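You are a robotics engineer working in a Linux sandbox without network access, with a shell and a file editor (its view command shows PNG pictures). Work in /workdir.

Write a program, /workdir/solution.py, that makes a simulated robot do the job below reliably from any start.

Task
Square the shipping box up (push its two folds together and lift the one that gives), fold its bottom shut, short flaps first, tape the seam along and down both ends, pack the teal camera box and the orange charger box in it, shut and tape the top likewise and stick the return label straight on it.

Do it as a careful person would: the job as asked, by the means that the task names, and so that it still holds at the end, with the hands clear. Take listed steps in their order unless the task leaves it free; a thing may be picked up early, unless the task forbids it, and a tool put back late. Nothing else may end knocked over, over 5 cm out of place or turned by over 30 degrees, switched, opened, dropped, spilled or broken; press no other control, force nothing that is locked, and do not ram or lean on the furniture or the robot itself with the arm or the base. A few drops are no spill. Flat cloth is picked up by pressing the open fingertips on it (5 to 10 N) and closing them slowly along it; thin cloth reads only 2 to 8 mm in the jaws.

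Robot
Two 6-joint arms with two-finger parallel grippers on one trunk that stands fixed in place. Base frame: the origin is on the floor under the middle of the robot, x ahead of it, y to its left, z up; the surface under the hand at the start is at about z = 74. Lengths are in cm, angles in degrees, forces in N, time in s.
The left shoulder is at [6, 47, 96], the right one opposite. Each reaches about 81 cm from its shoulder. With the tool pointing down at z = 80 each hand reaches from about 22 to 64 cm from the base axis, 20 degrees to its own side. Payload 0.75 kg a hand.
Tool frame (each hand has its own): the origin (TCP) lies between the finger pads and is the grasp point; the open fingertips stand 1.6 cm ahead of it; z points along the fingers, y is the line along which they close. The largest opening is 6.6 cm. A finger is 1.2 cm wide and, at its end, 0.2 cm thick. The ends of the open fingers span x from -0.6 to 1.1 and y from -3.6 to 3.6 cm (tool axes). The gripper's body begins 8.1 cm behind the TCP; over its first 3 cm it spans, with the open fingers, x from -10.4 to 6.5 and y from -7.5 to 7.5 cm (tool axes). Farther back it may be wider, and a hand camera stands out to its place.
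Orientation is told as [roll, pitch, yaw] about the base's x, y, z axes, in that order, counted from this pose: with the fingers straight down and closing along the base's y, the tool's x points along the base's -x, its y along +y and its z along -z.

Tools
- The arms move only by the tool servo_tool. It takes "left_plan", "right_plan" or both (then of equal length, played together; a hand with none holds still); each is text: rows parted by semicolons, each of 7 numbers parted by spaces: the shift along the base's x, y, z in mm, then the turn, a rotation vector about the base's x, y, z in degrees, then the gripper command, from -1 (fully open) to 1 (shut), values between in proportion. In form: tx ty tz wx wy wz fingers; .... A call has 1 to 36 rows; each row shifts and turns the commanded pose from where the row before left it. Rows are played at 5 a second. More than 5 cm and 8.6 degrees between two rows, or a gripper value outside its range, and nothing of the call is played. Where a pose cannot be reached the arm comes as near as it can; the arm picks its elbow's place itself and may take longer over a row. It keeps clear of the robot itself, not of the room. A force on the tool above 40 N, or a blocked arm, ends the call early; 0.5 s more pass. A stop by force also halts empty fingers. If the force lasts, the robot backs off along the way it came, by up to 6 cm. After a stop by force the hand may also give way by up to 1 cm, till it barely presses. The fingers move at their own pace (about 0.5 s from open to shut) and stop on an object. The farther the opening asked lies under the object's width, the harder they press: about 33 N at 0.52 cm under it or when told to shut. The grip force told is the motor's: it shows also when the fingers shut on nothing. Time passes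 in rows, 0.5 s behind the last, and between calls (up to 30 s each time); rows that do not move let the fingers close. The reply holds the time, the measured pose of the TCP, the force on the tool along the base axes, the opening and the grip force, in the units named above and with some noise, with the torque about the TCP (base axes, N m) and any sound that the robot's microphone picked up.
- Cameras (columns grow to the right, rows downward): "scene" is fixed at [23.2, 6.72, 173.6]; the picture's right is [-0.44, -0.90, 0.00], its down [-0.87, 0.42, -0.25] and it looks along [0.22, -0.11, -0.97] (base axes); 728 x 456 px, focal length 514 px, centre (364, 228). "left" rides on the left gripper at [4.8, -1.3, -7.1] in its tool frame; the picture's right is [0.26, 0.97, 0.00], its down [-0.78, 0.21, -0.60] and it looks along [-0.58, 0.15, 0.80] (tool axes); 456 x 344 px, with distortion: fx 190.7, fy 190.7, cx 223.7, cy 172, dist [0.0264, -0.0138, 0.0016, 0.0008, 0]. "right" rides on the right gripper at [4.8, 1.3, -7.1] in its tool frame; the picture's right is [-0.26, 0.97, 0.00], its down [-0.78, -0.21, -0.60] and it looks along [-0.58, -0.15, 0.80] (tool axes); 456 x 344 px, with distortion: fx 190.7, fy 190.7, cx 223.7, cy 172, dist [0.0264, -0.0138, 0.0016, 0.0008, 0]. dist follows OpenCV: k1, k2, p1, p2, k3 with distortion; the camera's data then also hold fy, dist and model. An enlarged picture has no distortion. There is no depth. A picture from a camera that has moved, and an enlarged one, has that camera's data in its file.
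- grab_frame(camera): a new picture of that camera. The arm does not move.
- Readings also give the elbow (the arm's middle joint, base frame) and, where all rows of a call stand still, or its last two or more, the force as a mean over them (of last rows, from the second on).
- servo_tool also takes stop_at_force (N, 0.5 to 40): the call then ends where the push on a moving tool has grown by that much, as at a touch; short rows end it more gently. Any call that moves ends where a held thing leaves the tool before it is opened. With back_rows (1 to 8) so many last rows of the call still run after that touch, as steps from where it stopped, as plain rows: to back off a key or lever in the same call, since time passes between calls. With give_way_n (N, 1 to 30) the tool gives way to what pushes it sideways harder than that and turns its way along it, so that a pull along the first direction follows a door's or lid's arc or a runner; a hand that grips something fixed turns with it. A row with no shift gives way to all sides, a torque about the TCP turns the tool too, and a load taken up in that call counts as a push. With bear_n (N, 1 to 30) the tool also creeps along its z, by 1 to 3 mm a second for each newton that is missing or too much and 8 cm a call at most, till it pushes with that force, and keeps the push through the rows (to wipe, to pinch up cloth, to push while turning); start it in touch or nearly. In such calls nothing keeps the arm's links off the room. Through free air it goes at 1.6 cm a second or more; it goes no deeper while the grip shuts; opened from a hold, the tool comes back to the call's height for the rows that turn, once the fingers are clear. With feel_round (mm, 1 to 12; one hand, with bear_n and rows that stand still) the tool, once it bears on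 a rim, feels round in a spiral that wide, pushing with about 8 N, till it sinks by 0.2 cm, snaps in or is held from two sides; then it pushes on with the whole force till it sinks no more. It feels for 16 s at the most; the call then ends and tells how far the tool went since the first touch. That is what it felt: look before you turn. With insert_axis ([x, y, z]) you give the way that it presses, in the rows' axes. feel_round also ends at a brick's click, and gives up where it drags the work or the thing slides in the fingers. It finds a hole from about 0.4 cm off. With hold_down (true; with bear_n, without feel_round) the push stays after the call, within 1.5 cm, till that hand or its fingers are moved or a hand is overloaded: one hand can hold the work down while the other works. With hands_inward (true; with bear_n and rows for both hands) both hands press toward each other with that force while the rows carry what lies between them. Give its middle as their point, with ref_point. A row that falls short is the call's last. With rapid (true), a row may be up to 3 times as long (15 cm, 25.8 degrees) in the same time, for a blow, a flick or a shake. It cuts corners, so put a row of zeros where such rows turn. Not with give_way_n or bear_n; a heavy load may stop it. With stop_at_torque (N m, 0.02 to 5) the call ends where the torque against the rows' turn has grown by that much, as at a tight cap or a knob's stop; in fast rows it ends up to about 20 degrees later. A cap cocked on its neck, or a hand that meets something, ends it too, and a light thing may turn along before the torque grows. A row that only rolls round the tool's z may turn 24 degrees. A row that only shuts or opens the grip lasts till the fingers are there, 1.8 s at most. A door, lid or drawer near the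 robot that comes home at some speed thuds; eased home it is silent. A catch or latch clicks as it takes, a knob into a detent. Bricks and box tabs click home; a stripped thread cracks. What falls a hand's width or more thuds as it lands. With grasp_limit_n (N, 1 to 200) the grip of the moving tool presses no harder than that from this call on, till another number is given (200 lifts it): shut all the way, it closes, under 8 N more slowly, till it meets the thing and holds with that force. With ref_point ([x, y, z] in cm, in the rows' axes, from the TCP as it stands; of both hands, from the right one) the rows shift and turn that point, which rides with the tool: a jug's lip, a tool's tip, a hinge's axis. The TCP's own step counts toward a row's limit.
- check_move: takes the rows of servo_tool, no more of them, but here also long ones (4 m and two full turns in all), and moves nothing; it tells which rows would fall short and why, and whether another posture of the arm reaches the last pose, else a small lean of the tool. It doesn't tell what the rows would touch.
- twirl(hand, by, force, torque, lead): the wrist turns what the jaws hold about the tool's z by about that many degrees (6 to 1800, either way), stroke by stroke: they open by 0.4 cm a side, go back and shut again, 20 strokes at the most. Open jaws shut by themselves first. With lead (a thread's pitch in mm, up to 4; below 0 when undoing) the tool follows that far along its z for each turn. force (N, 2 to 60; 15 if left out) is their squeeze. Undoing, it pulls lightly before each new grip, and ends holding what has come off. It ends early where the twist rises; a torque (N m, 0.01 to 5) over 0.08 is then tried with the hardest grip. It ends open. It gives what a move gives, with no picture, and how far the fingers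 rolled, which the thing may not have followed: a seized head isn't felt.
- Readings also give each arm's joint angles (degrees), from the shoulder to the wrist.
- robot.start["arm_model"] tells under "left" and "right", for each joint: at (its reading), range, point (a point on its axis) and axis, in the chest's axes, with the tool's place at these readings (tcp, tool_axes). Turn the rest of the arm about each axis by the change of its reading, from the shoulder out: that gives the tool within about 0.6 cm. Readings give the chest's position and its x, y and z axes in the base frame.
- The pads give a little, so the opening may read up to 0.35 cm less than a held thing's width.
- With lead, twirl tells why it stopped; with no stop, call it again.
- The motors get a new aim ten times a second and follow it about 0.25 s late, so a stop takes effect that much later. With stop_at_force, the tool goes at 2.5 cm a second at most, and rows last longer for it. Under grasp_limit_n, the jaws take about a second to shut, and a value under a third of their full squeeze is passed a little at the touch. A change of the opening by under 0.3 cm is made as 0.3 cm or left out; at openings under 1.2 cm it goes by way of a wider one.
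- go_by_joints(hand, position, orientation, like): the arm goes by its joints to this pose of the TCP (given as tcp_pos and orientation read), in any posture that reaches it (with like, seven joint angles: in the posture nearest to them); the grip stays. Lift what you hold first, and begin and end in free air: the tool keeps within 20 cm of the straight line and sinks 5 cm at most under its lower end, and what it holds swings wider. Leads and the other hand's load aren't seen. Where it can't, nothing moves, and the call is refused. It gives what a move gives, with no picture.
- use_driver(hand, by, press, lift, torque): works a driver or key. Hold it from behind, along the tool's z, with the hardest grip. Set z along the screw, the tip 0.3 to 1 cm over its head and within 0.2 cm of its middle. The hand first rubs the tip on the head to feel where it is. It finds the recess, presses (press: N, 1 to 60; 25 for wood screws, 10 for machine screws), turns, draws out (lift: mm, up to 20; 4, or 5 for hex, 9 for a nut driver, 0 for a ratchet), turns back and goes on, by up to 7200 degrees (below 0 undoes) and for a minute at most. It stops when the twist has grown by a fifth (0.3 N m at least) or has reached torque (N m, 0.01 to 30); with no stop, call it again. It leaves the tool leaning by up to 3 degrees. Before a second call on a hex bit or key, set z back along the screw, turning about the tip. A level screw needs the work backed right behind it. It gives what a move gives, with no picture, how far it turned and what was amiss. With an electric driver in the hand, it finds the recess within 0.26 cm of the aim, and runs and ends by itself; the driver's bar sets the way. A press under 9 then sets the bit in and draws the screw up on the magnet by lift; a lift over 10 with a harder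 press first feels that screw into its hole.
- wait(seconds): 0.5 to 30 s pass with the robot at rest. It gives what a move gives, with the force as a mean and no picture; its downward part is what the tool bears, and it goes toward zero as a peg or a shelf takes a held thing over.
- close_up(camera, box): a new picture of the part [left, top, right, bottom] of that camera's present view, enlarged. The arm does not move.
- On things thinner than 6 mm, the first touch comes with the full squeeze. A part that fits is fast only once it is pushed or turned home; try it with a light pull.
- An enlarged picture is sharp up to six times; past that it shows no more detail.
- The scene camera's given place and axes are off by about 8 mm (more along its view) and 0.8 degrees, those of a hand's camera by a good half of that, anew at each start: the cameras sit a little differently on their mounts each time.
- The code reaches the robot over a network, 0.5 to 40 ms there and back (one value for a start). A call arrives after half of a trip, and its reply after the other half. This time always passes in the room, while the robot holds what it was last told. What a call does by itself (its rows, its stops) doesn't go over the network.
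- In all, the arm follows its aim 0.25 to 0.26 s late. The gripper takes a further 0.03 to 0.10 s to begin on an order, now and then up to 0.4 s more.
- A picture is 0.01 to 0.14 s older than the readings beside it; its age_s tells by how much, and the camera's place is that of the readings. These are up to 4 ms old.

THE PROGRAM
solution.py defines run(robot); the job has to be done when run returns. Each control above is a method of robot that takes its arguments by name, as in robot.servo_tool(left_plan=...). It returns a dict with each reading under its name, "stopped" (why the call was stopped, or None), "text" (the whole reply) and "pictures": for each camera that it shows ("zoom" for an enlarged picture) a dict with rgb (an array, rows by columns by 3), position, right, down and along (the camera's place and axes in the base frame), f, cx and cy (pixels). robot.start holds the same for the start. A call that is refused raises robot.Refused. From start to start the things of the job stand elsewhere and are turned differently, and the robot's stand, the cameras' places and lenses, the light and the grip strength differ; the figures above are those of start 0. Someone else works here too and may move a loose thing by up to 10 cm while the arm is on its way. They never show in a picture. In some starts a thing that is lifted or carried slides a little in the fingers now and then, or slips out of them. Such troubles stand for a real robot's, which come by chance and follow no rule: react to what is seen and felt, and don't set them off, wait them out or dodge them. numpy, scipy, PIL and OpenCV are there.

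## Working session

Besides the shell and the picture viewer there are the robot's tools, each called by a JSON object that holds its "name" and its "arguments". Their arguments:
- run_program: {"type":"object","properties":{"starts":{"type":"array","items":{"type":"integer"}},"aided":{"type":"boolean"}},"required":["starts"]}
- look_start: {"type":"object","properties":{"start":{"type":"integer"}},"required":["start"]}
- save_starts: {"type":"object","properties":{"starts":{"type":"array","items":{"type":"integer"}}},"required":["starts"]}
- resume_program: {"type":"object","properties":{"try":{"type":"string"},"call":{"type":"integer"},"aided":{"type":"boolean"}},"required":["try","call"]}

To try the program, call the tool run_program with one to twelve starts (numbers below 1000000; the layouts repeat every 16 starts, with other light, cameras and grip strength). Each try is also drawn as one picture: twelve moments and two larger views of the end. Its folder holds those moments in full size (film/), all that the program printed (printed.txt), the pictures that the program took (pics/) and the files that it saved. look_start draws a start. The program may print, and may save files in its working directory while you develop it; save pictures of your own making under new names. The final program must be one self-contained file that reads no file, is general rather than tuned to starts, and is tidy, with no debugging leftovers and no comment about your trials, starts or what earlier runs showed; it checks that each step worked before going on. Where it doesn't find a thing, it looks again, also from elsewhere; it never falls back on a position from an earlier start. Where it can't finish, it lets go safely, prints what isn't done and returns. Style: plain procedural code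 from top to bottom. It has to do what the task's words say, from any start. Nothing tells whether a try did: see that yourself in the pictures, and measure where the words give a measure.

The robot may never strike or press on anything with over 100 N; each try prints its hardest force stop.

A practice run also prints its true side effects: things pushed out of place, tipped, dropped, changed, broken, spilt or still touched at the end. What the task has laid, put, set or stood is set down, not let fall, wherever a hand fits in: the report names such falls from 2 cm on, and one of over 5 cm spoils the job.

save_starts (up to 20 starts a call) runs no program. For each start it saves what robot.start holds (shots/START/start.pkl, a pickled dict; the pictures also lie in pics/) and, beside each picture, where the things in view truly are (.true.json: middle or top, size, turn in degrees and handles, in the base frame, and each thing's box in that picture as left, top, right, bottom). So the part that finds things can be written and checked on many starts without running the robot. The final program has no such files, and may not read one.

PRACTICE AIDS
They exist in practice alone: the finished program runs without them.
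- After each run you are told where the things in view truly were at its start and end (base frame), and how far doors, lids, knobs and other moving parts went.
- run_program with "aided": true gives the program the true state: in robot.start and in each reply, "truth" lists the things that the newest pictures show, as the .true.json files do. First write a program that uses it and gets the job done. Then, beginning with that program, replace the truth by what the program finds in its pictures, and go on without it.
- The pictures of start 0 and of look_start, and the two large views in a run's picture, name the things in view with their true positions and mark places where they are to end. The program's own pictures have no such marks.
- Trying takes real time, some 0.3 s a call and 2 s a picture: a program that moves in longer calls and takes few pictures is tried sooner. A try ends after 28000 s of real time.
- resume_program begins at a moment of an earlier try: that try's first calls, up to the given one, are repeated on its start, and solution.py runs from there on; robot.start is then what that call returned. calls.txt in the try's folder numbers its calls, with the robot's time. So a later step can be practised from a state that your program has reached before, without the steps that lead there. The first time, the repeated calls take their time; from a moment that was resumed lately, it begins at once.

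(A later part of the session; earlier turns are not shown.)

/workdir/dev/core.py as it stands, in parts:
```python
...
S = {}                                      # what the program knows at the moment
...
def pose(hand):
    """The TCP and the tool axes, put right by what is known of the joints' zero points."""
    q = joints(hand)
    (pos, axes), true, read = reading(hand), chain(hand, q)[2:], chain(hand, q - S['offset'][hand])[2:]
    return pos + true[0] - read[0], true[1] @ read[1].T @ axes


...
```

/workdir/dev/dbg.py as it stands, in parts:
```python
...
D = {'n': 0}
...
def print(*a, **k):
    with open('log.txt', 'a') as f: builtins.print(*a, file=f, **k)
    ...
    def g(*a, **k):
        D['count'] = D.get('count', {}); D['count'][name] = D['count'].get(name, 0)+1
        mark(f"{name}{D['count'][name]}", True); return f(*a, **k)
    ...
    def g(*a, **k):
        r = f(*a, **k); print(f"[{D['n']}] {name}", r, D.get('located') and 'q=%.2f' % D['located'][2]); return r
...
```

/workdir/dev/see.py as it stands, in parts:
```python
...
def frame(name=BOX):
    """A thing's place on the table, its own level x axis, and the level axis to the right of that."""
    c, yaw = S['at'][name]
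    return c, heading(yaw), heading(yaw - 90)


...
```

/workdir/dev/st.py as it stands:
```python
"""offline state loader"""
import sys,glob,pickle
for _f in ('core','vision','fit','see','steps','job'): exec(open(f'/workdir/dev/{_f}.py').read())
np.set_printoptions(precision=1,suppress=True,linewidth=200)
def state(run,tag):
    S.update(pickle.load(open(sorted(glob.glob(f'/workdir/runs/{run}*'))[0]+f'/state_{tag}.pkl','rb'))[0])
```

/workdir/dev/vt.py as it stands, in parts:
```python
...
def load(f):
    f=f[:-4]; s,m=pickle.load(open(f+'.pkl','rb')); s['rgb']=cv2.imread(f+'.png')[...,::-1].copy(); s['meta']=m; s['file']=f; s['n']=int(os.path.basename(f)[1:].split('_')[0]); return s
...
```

```bash
cd /workdir && head -8 runs/123_start24/log.txt | cut -c1-150; grep -h "^table" runs/1{19,20,21,22,23}_*/log.txt | wc -l; for d in runs/1{19,20,21,22,23}_*; do n=${d##*start}; echo "$((n%16)) $(grep -h '^table' $d/log.txt 2>/dev/null)"; done | grep table | sort -n | awk '{printf "%s:%s/%s/%s  ",$1,$5,$7,$9}'; echo; cat t tt; grep -H "\] tape [01]" runs/1{1[0-9],2[0-3]}_*/log.txt | grep -E "grip (1|2[0-4])" | sed 's/runs.//; s/.log.txt//'
```

```text
MARK survey 0 t=0
[66] saw shipping slsr 40.6 -21.6 90 q=0.29/0.56 w3 f0 0 0 0 | T c=41.5 -21.5 74.2 yaw=-90 tilt=0 wK=178 wL=2
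[66] saw return slsr 53.0 7.1 -1 q=0.38/0.98  | T 53.9 7.5 81.5 yaw=-90.0 tilt=0
[66] saw teal slsr 38.7 7.4 -90 q=0.36/0.88  | T 39.5 7.5 76.1 yaw=-90.0 tilt=0
[66] saw orange slsr 30.8 2.4 71 q=0.39/0.71  | T 31.6 2.5 75.7 yaw=-109.0 tilt=0
table 73.50 near 22.1 left 36.5 foot 62.9
MARK make_room 66 t=125
[70] saw teal sl 38.7 7.4 -90 q=0.39/1.00  | T 39.5 7.5 76.1 yaw=-90.0 tilt=0
28
0:23.0/47.9/63.5  0:23.3/47.9/63.7  1:32.3/42.2/75.0  1:32.3/42.5/75.0  2:27.8/41.6/71.1  3:27.8/56.6/68.1  3:27.8/58.1/68.2  4:28.1/47.9/70.7  4:28.1/47.6/70.6  5:27.5/51.8/68.2  6:22.7/46.4/62.3  6:22.7/46.7/62.1  7:27.5/42.5/71.9  7:27.5/42.5/72.0  8:22.1/36.5/62.9  8:22.1/36.5/62.8  8:21.8/36.2/62.9  9:22.1/47.9/55.1  9:22.1/47.9/55.1  9:21.8/47.6/55.0  10:22.7/56.9/59.8  11:27.5/41.6/68.4  12:26.6/47.3/65.4  12:27.2/47.9/65.5  13:26.6/47.6/69.9  13:26.6/47.9/69.6  14:27.2/52.1/71.3  15:23.0/47.3/64.8  
#!/usr/bin/env python3
"""t RUN from to : trace of calls"""
import sys,json,glob,numpy as np
d=sorted(glob.glob(f'/workdir/runs/{sys.argv[1].rstrip(chr(47))}*'))[0]; a,b=int(sys.argv[2]),int(sys.argv[3]); hands=sys.argv[4] if len(sys.argv)>4 else 'lr'
f=lambda v,n=1:' '.join(f'{x:.{n}f}' for x in v); last={}
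for l in open(d+'/data.jsonl'):
    j=json.loads(l)
    if a<=j['n']<=b:
        r=j['r']; s=f"{j['n']} {j['by'].split('/')[-1][-22:]}"
        for h in ('left','right'):
            if h[0] in hands and (j['goal'][h],j['push'][h],r[h+'_width'])!=last.get(h):
                s+=f" |{h[0].upper()} p={f(j['pose'][h])} e={f(np.array(j['pose'][h])-j['goal'][h][0])} F={f(r[h+'_contact_force'],0)} w={r[h+'_width']}"
            last[h]=(j['goal'][h],j['push'][h],r[h+'_width'])
        T={t['name']:t for t in r.get('truth',[])}; ab={'left':'L','right':'R','front':'F','back':'K','wall':'w','top':'t','bottom':'b','flap':''}
        t=T.get('shipping box'); x=(f"{f(t['centre'])} y{t['yaw']:.0f} t{t['tilt']} " if t else '')+' '.join(sorted(''.join(ab[w] for w in n.split()[2:])[::-1]+f"={t['now']:.0f}" for n,t in T.items() if 'now' in t and abs(t['now'])>=1.5 and 'back wall' not in n and 'right wall' not in n))
        if 'red tape gun' in T and 'g' in hands: t=T['red tape gun']; x+=f" G {f(t['centre'])} y{t['yaw']:.0f} t{t['tilt']}"
        print(s,r.get('heard') or '','||'+x if x!=last.get('x') else ''); last['x']=x
#!/usr/bin/env python3
"""tt RUN k : roller trace of the k-th tape_seam, in the box's axes (s, lateral, z)"""
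import sys,json
exec(open('/workdir/dev/st.py').read())
d=sorted(glob.glob(f'/workdir/runs/{sys.argv[1].rstrip(chr(47))}*'))[0]; st,D=pickle.load(open(d+f'/state_tape_seam{sys.argv[2]}.pkl','rb')); S.update(st)
c,m,v=frame(); rim=S['box']['rim']+.2; B=np.array([m,v,Z]); f=lambda v,n=1:' '.join(f'{x:.{n}f}' for x in v); lo,hi=(list(map(int,sys.argv[3:]))+[0,99][len(sys.argv)-3:])
w0=None; lastx=''
for l in open(d+'/data.jsonl'):
    j=json.loads(l)
    if j['n']<=D['n']: continue
    if 'tape_seam' not in j['by']: break
    r=S['now']=j['r']; pos,axes=pose('right'); gp,ga=map(np.array,j['goal']['right']); w0=w0 or r['right_width']
    if not lo<=j['n']-D['n']<=hi: continue
    T={t['name']:t for t in r.get('truth',[])}; t=T.get('shipping box'); x=f"{f(t['centre'])} y{t['yaw']:.0f} t{t['tilt']}" if t else ''
    g=T.get('red tape gun'); G=f(B@(np.array(g['centre'])-c-rim*Z)) if g else ''
    print(j['n']-D['n'],'goal',f(B@(gp+ga@NOSE-c-rim*Z)),'|at',f(B@(pos+axes@NOSE-c-rim*Z)),'|F',f(B@r['right_contact_force'],0),'tz %.2f'%(axes.T@r['right_wrist_torque'])[2],'w',r['right_width'],'|G',G,r.get('heard') or '',x if x!=lastx else ''); lastx=x
120_start42:[452] tape 0 rrrSrrrrrrrrrrrS grip 22
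120_start42:[554] tape 0.5 rrrrrrrrrrrrrrS grip 22
120_start42:[652] tape 1 rrrrrrrrrrrrrrrS grip 22
120_start42:[908] tape 1 rSrSrrrrrrrrrrrrrrrrrSrS grip 22
121_start22:[478] tape 1 rrrrrrrrrrrrrrrrS grip 23
121_start22:[746] tape 1 rrrrrrrrrrrrrrrrrrSrrS grip 23
121_start7:[476] tape 1 rrrrrrrrrrrrrrrrS grip 22
121_start7:[729] tape 1 rSrSrrrrrrrrrrrrrrrSrrSrS grip 22
123_start19:[435] tape 0  grip 20
123_start19:[554] tape 0  grip 20
123_start38:[527] tape 0  grip 21
```

```bash
cd /workdir && ./tt 123_start19 1 | cut -c1-150 | head -34; echo; ./tt 121_start7 1 0 12 | cut -c1-150; echo; ./tt 123_start33 1 0 9 | cut -c1-150; grep -h "tape [01]" runs/123_start33/log.txt
```

```text
1 goal -14.8 0.0 -3.7 |at -14.9 0.3 -2.8 |F 13 -6 -4 tz 0.05 w 2.18 |G -16.6 1.3 11.4  40.9 -19.8 87.1 y-6 t90
2 goal -14.3 0.0 -3.7 |at -14.3 0.2 -3.6 |F -15 4 -5 tz 0.12 w 2.18 |G -16.3 1.3 10.4  
3 goal -13.2 -0.1 -2.8 |at -13.2 0.0 -3.3 |F -18 6 -7 tz 0.11 w 2.18 |G -15.2 1.1 10.9  
4 goal -12.7 -0.1 -4.8 |at -12.1 -0.0 -4.9 |F -8 3 -2 tz -0.45 w 2.18 |G -14.5 1.0 9.2  
5 goal -11.4 -0.1 -2.6 |at -11.1 -0.1 -2.9 |F -5 0 -10 tz -0.48 w 2.24 |G -14.7 1.2 11.0  
6 goal -10.1 -0.1 -4.8 |at -9.7 0.1 -4.1 |F 1 -2 -0 tz -0.54 w 2.34 |G -14.5 1.2 9.7  
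7 goal -8.9 -0.2 -2.4 |at -8.7 -0.1 -2.9 |F -8 2 -12 tz -0.57 w 2.41 |G -14.8 1.4 10.7  
8 goal -7.6 -0.3 -4.4 |at -7.4 -0.2 -3.8 |F -5 1 -1 tz -0.65 w 2.54 |G -14.5 1.3 9.5  
9 goal -6.4 -0.2 -2.0 |at -6.7 -0.2 -2.4 |F -8 1 -12 tz -0.72 w 2.61 |G -14.9 1.5 10.7  
10 goal -5.2 -0.3 -3.8 |at -5.5 -0.2 -3.2 |F -5 0 1 tz -0.88 w 2.74 |G -14.6 1.3 9.5  
11 goal -4.0 -0.3 -1.2 |at -4.8 -0.2 -1.8 |F -8 1 -12 tz -0.98 w 2.84 |G -14.9 1.5 10.4  
12 goal -14.3 -0.0 -3.7 |at -14.3 0.2 -2.8 |F 13 -4 -3 tz 0.21 w 2.18 |G -16.4 1.8 10.4  
13 goal -14.3 1.4 -3.7 |at -14.6 1.6 -2.8 |F 13 -7 -4 tz 0.14 w 2.18 |G -16.4 3.1 10.4  
14 goal -13.2 1.3 -2.8 |at -13.3 1.4 -3.2 |F -18 7 -7 tz 0.10 w 2.18 |G -15.4 3.1 9.9  
15 goal -12.6 1.3 -4.8 |at -11.8 1.6 -5.0 |F -10 2 -3 tz -0.46 w 2.18 |G -14.6 3.2 8.0  
16 goal -11.4 1.2 -2.6 |at -10.9 1.5 -3.1 |F -6 1 -11 tz -0.45 w 2.24 |G -14.7 3.3 9.9  
17 goal -10.1 1.1 -4.8 |at -9.7 1.3 -4.1 |F -1 0 0 tz -0.49 w 2.34 |G -14.6 2.9 8.9  
18 goal -8.9 1.1 -2.4 |at -8.7 1.1 -2.9 |F -7 1 -12 tz -0.58 w 2.41 |G -14.8 3.0 9.7  
19 goal -7.6 1.2 -4.4 |at -7.5 1.2 -3.8 |F -3 1 1 tz -0.64 w 2.51 |G -14.7 3.1 8.7  
20 goal -6.4 1.2 -2.0 |at -6.7 1.1 -2.4 |F -9 1 -12 tz -0.80 w 2.57 |G -14.9 3.1 9.7  
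21 goal -5.2 1.3 -3.8 |at -5.5 1.3 -3.2 |F 1 -1 -0 tz -0.78 w 2.71 |G -14.8 3.2 8.4  
22 goal -4.0 1.2 -1.2 |at -4.7 1.1 -1.8 |F -9 2 -12 tz -0.91 w 2.81 |G -15.0 3.2 9.4  
23 goal -14.3 1.5 -3.7 |at -14.5 1.7 -2.8 |F 15 -5 -4 tz 0.24 w 2.18 |G -16.6 3.5 9.4  
24 goal -14.3 -1.4 -3.7 |at -14.3 -1.3 -4.2 |F -17 8 -8 tz 0.29 w 2.18 |G -16.7 0.7 8.0  
25 goal -13.2 -1.5 -2.8 |at -13.2 -1.4 -3.2 |F -17 6 -8 tz 0.17 w 2.18 |G -15.7 0.6 8.9  
26 goal -12.7 -1.5 -4.8 |at -11.9 -1.2 -4.7 |F -6 2 -2 tz -0.38 w 2.18 |G -14.7 0.7 7.4  
27 goal -11.4 -1.6 -2.6 |at -11.0 -1.4 -3.1 |F -6 2 -11 tz -0.40 w 2.24 |G -14.9 0.7 8.9  
28 goal -10.1 -1.6 -4.8 |at -9.7 -1.5 -4.2 |F -2 1 0 tz -0.50 w 2.31 |G -14.7 0.5 7.9  
29 goal -8.9 -1.6 -2.4 |at -8.7 -1.6 -2.8 |F -6 2 -11 tz -0.52 w 2.38 |G -15.0 0.5 8.9  
30 goal -7.6 -1.5 -4.4 |at -7.4 -1.5 -3.9 |F -3 0 -0 tz -0.62 w 2.51 |G -14.8 0.5 7.7  
31 goal -6.4 -1.6 -2.0 |at -6.6 -1.7 -2.5 |F -8 1 -12 tz -0.73 w 2.57 |G -15.0 0.6 8.7  
32 goal -5.2 -1.6 -3.8 |at -5.4 -1.6 -3.3 |F -4 0 1 tz -0.80 w 2.71 |G -14.9 0.6 7.5  
33 goal -4.0 -1.6 -1.2 |at -4.7 -1.6 -1.8 |F -7 1 -12 tz -0.88 w 2.81 |G -15.2 0.7 8.4  
34 goal -14.3 -1.3 -3.7 |at -14.4 -1.3 -3.0 |F 13 -4 -4 tz 0.25 w 2.18 |G -16.9 0.8 8.4  

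1 goal -14.8 0.0 -3.7 |at -14.8 0.2 -2.8 |F 14 -6 -3 tz 0.08 w 2.18 |G -16.3 -0.3 11.8  
2 goal -14.3 0.0 -3.7 |at -14.5 0.0 -3.6 |F -16 6 -6 tz 0.17 w 2.18 |G -16.1 -0.4 11.1  
3 goal -13.2 -0.0 -2.8 |at -13.4 0.2 -2.9 |F -18 6 -7 tz 0.12 w 2.18 |G -15.0 -0.2 11.8  
4 goal -12.7 -0.1 -4.8 |at -12.4 0.2 -4.2 |F -5 2 -0 tz -0.49 w 2.18 |G -14.3 -0.3 10.5  
5 goal -11.4 -0.2 -2.6 |at -11.5 -0.2 -2.7 |F -6 1 -11 tz -0.56 w 2.23 |G -14.7 -0.4 11.8  
6 goal -10.1 -0.1 -4.8 |at -10.4 -0.2 -3.7 |F -4 1 -0 tz -0.65 w 2.3 |G -14.6 -0.5 10.7  
7 goal -8.9 -0.1 -2.4 |at -9.4 -0.4 -2.6 |F -5 1 -12 tz -0.65 w 2.38 |G -14.8 -0.4 11.5  
8 goal -7.6 0.1 -4.4 |at -8.1 -0.1 -3.5 |F -6 0 1 tz -0.77 w 2.48 |G -14.6 -0.3 10.4 rip 
9 goal -6.6 0.0 -4.6 |at -7.5 -0.1 -3.8 |F -3 1 -1 tz -0.88 w 2.53 |G -14.7 -0.2 9.9  
10 goal -6.2 0.1 -2.3 |at -7.2 -0.2 -2.7 |F -7 0 -13 tz -0.79 w 2.57 |G -14.9 -0.2 10.9 rip 
11 goal -5.9 0.1 -0.4 |at -6.9 -0.2 -0.7 |F -7 1 -12 tz -0.82 w 2.6 |G -14.9 -0.2 12.7  
12 goal -5.5 0.1 1.1 |at -6.8 -0.1 0.8 |F -6 0 -11 tz -0.89 w 2.62 |G -14.9 -0.1 14.1 rip 

1 goal -14.8 0.0 -3.7 |at -14.6 0.2 -2.9 |F 14 -6 -4 tz 0.08 w 2.16 |G -16.5 -0.7 11.9  
2 goal -14.3 0.0 -3.7 |at -14.2 0.2 -3.6 |F -14 5 -5 tz 0.17 w 2.16 |G -16.4 -0.7 11.2  
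3 goal -13.2 -0.1 -2.8 |at -13.1 -0.0 -3.5 |F -18 6 -8 tz 0.15 w 2.16 |G -15.4 -0.8 11.3  
4 goal -12.6 -0.1 -4.8 |at -12.2 0.1 -5.0 |F -9 2 -3 tz -0.56 w 2.16 |G -14.8 -0.9 9.8  
5 goal -11.4 -0.1 -2.6 |at -11.9 -0.2 -3.3 |F -9 2 -12 tz -0.80 w 2.16 |G -15.0 -0.9 11.4 rip 
6 goal -10.3 -0.1 -5.2 |at -10.8 -0.0 -4.7 |F -0 -2 -0 tz -0.80 w 2.25 |G -14.9 -1.0 9.9 rip 
7 goal -9.9 -0.1 -3.0 |at -10.7 -0.1 -3.7 |F -9 1 -12 tz -0.91 w 2.25 |G -15.1 -0.8 10.9  
8 goal -9.6 -0.0 -1.1 |at -10.5 -0.2 -1.8 |F -12 2 -10 tz -0.87 w 2.27 |G -15.2 -0.8 12.7 rip 
9 goal -9.2 0.0 0.3 |at -10.3 -0.2 -0.5 |F -10 1 -12 tz -0.91 w 2.29 |G -15.2 -0.8 14.0 rip 
[475] tape 0.5 rrrrrrrrrrrrrrrrrS grip 33
[568] tape 1 rrrrrrrrrrrrrrrrS grip 33
[830] tape 1 rSrSrSrrrrrrrrrrrrrrSrS grip 33
```

```bash
cd /workdir && cat > gg <<'E'
#!/usr/bin/env python3
"""gg RUN from to : the true gun in the right hand's axes"""
import sys,json
exec(open('/workdir/dev/st.py').read())
d=sorted(glob.glob(f'/workdir/runs/{sys.argv[1]}*'))[0]; f=lambda v,n=1:' '.join(f'{x:.{n}f}' for x in v)
k=sys.argv[2]; st,D=pickle.load(open(d+f'/state_tape_seam{k}.pkl','rb')); S.update(st); lo,hi=int(sys.argv[3]),int(sys.argv[4])
c,m,v=frame(); rim=S['box']['rim']+.2; B=np.array([m,v,Z])
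for l in open(d+'/data.jsonl'):
    j=json.loads(l); n=j['n']-D['n']
    if not lo<=n<=hi: continue
    r=S['now']=j['r']; pos,axes=pose('right'); T={t['name']:t for t in r.get('truth',[])}; g=T.get('red tape gun')
    if not g: continue
    cc,h=np.array(g['centre']),np.array(g['handles'][0]); dd=axes.T@(cc-h); box=T.get('shipping box')
    print(n,j['by'].split('/')[-1][-14:],'h',f(axes.T@(h-pos)),'d',f(dd),'swing %.0f pry %.0f'%(math.degrees(math.atan2(dd[2],-dd[0])),math.degrees(math.asin(dd[1]/np.linalg.norm(dd)))),'w',r['right_width'],'tz %.2f'%(axes.T@r['right_wrist_torque'])[2],'| d in box',f(B@(cc-h)),'y%.0f t%s'%(g['yaw'],g['tilt']),r.get('heard') or '')
E
chmod +x gg; ./gg 123_start19 1 -7 13; echo; ./gg 121_start7 1 -7 9; echo; ./gg 123_start38 1 -6 12
```

```text
-5 take_gun:1933 h 2.3 0.2 -0.4 d -9.2 1.8 -1.1 swing -7 pry 11 w 6.6 tz 0.01 | d in box -8.0 5.1 0.0 y17 t0 
-4 take_gun:1933 h 2.4 0.5 -0.4 d -9.3 1.7 -1.1 swing -7 pry 11 w 2.18 tz -0.00 | d in box -8.1 5.0 0.0 y16 t0 
-3 take_gun:1933 h 2.5 0.6 -0.2 d -9.3 1.7 -1.2 swing -7 pry 11 w 2.18 tz 0.04 | d in box -9.0 2.9 -1.4 y2 t19 
-2 take_gun:1933 h 2.6 0.6 0.1 d -9.3 1.7 -0.9 swing -6 pry 10 w 2.18 tz 0.22 | d in box -8.4 0.5 -4.5 y-12 t49 
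-1 take_gun:1933 h 2.6 0.2 0.4 d -9.3 1.6 -0.8 swing -5 pry 10 w 2.18 tz 0.06 | d in box -3.9 0.4 -8.6 y2 t91 
0 take_gun:1933 h 2.6 0.1 0.6 d -9.4 1.7 -0.9 swing -5 pry 10 w 2.18 tz 0.21 | d in box -4.0 0.3 -8.7 y2 t92 
1 tape_seam:1933 h 2.2 -0.1 0.3 d -9.3 1.7 -0.5 swing -3 pry 10 w 2.18 tz 0.05 | d in box -3.8 0.3 -8.7 y0 t91 
2 tape_seam:1933 h 2.2 -0.1 0.4 d -9.3 1.7 -0.5 swing -3 pry 10 w 2.18 tz 0.12 | d in box -3.6 0.1 -8.8 y-1 t91 
3 tape_seam:1933 h 2.2 -0.1 0.3 d -9.3 1.7 -0.5 swing -3 pry 10 w 2.18 tz 0.11 | d in box -3.5 0.1 -8.8 y-2 t91 
4 tape_seam:1933 h 2.2 -0.1 0.3 d -9.3 1.9 -0.5 swing -3 pry 11 w 2.18 tz -0.45 | d in box -3.6 0.1 -8.8 y-1 t91 
5 tape_seam:1933 h 2.1 -0.3 0.2 d -9.3 2.4 -0.3 swing -2 pry 14 w 2.24 tz -0.48 | d in box -3.6 0.3 -8.9 y3 t91 
6 tape_seam:1933 h 2.0 -0.3 0.3 d -9.1 2.9 -0.3 swing -2 pry 18 w 2.34 tz -0.54 | d in box -3.6 0.4 -8.8 y8 t93 
7 tape_seam:1933 h 1.9 -0.5 0.2 d -8.9 3.4 -0.2 swing -1 pry 21 w 2.41 tz -0.57 | d in box -3.6 0.4 -8.8 y8 t92 
8 tape_seam:1933 h 1.8 -0.5 0.2 d -8.7 3.9 -0.1 swing -0 pry 24 w 2.54 tz -0.65 | d in box -3.7 0.6 -8.8 y12 t93 
9 tape_seam:1933 h 1.7 -0.5 0.2 d -8.5 4.3 -0.0 swing -0 pry 27 w 2.61 tz -0.72 | d in box -3.5 0.6 -8.8 y13 t93 
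10 tape_seam:1933 h 1.6 -0.6 0.2 d -8.3 4.7 -0.1 swing -0 pry 30 w 2.74 tz -0.88 | d in box -3.6 0.6 -8.8 y15 t94 
11 tape_seam:1933 h 1.4 -0.6 0.2 d -8.0 5.0 -0.0 swing -0 pry 32 w 2.84 tz -0.98 | d in box -3.4 0.6 -8.8 y16 t94 
12 tape_seam:1933 h 1.2 -0.1 0.2 d -9.4 1.7 0.1 swing 1 pry 10 w 2.18 tz 0.21 | d in box -3.7 0.9 -8.7 y16 t95 
13 tape_seam:1933 h 1.1 -0.1 0.2 d -9.3 1.7 0.1 swing 0 pry 10 w 2.18 tz 0.14 | d in box -3.7 0.8 -8.6 y14 t94 

-5 take_gun:1897 h 3.4 -0.3 -0.4 d -9.3 1.7 -1.1 swing -7 pry 10 w 6.6 tz 0.07 | d in box -8.9 3.3 0.0 y5 t0 
-4 take_gun:1897 h 3.3 -0.1 -0.5 d -9.3 1.6 -1.2 swing -7 pry 10 w 2.18 tz 0.04 | d in box -8.9 3.3 0.0 y4 t0 
-3 take_gun:1897 h 3.3 -0.3 -0.4 d -9.3 1.6 -1.2 swing -7 pry 10 w 2.18 tz 0.02 | d in box -9.3 1.2 -1.6 y-8 t19 
-2 take_gun:1897 h 3.0 -0.4 -0.5 d -9.3 1.5 -1.0 swing -6 pry 9 w 2.18 tz 0.17 | d in box -8.1 -0.7 -4.8 y-20 t48 
-1 take_gun:1897 h 2.9 -0.4 -0.8 d -9.3 1.7 -0.9 swing -6 pry 10 w 2.18 tz 0.08 | d in box -4.0 0.2 -8.6 y0 t91 
0 take_gun:1897 h 2.9 -0.5 -0.9 d -9.3 1.6 -0.8 swing -5 pry 10 w 2.18 tz 0.22 | d in box -4.0 0.4 -8.6 y2 t92 
1 tape_seam:1897 h 2.9 -0.3 -0.9 d -9.3 1.6 -0.9 swing -6 pry 10 w 2.18 tz 0.08 | d in box -3.6 -0.2 -8.8 y-12 t88 
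2 tape_seam:1897 h 2.9 -0.3 -0.9 d -9.3 1.6 -0.9 swing -5 pry 10 w 2.18 tz 0.17 | d in box -3.5 -0.3 -8.8 y-13 t88 
3 tape_seam:1897 h 2.9 -0.2 -0.9 d -9.3 1.6 -0.9 swing -5 pry 10 w 2.18 tz 0.12 | d in box -3.5 -0.3 -8.8 y-14 t88 
4 tape_seam:1897 h 2.8 -0.3 -0.9 d -9.2 1.8 -0.8 swing -5 pry 11 w 2.18 tz -0.49 | d in box -3.6 -0.0 -8.7 y-8 t89 
5 tape_seam:1897 h 2.7 -0.4 -0.9 d -9.2 2.2 -0.6 swing -4 pry 14 w 2.23 tz -0.56 | d in box -3.5 0.0 -8.8 y-3 t90 
6 tape_seam:1897 h 2.6 -0.5 -1.0 d -9.1 2.7 -0.5 swing -3 pry 17 w 2.3 tz -0.65 | d in box -3.6 0.1 -8.8 y1 t91 
7 tape_seam:1897 h 2.5 -0.7 -1.0 d -9.0 3.2 -0.4 swing -3 pry 19 w 2.38 tz -0.65 | d in box -3.4 0.1 -8.9 y1 t91 
8 tape_seam:1897 h 2.4 -0.7 -1.1 d -8.8 3.6 -0.4 swing -2 pry 22 w 2.48 tz -0.77 | d in box -3.4 0.3 -8.9 y6 t92 rip
9 tape_seam:1897 h 2.4 -0.8 -1.1 d -8.7 4.0 -0.3 swing -2 pry 25 w 2.53 tz -0.88 | d in box -3.5 0.4 -8.9 y6 t92 

-5 take_gun:1933 h 2.8 0.7 -0.6 d -9.3 1.4 -1.2 swing -7 pry 9 w 6.59 tz 0.02 | d in box -9.2 2.2 0.0 y-3 t0 
-4 take_gun:1933 h 2.8 0.2 -0.7 d -9.3 1.7 -1.2 swing -7 pry 10 w 2.18 tz 0.01 | d in box -9.2 2.5 0.0 y-1 t0 
-3 take_gun:1933 h 2.9 0.4 -0.5 d -9.3 1.7 -1.2 swing -7 pry 10 w 2.18 tz 0.03 | d in box -9.4 0.6 -1.7 y-12 t19 
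-2 take_gun:1933 h 3.0 0.4 -0.5 d -9.3 1.7 -0.6 swing -4 pry 10 w 2.18 tz 0.14 | d in box -8.0 -0.7 -5.1 y-21 t49 
-1 take_gun:1933 h 3.0 0.0 -0.2 d -9.3 1.8 -0.6 swing -4 pry 11 w 2.18 tz 0.18 | d in box -4.1 0.5 -8.6 y6 t92 
0 take_gun:1933 h 3.0 -0.0 -0.1 d -9.3 1.7 -0.5 swing -3 pry 11 w 2.18 tz 0.27 | d in box -4.1 0.6 -8.5 y6 t93 
1 tape_seam:1933 h 3.1 -0.0 -0.2 d -9.2 1.8 -0.5 swing -3 pry 11 w 2.18 tz 0.07 | d in box -3.8 0.2 -8.6 y-4 t90 
2 tape_seam:1933 h 3.1 -0.1 -0.2 d -9.3 1.8 -0.5 swing -3 pry 11 w 2.18 tz 0.11 | d in box -3.7 0.1 -8.7 y-5 t90 
3 tape_seam:1933 h 3.1 -0.0 -0.2 d -9.3 1.8 -0.5 swing -3 pry 11 w 2.18 tz 0.07 | d in box -3.6 0.1 -8.8 y-6 t90 
4 tape_seam:1933 h 3.0 -0.1 -0.2 d -9.2 2.0 -0.4 swing -3 pry 12 w 2.18 tz -0.39 | d in box -3.7 0.3 -8.7 y2 t91 
5 tape_seam:1933 h 3.0 -0.3 -0.2 d -9.2 2.4 -0.2 swing -1 pry 15 w 2.24 tz -0.42 | d in box -3.6 0.5 -8.8 y7 t93 
6 tape_seam:1933 h 2.9 -0.3 -0.3 d -9.1 2.9 -0.1 swing -1 pry 18 w 2.32 tz -0.56 | d in box -3.7 0.6 -8.8 y11 t94 
7 tape_seam:1933 h 2.7 -0.5 -0.3 d -8.9 3.3 -0.0 swing -0 pry 21 w 2.39 tz -0.54 | d in box -3.5 0.6 -8.8 y12 t93 
8 tape_seam:1933 h 2.7 -0.7 -0.3 d -8.7 3.8 0.0 swing 0 pry 24 w 2.48 tz -0.63 | d in box -3.5 0.8 -8.8 y16 t94 
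9 tape_seam:1933 h 2.6 -0.7 -0.4 d -8.5 4.3 0.2 swing 1 pry 27 w 2.59 tz -0.76 | d in box -3.4 0.8 -8.8 y16 t94 
10 tape_seam:1933 h 2.4 -0.9 -0.4 d -8.3 4.8 0.2 swing 1 pry 30 w 2.7 tz -0.89 | d in box -3.6 0.9 -8.8 y20 t96 
11 tape_seam:1933 h 2.3 -0.9 -0.4 d -8.1 5.0 0.3 swing 2 pry 32 w 2.8 tz -0.90 | d in box -3.3 0.8 -8.9 y21 t95 
12 tape_seam:1933 h 2.1 -0.1 -0.3 d -9.4 1.8 0.2 swing 1 pry 11 w 2.18 tz 0.19 | d in box -3.8 0.9 -8.7 y17 t96 
```

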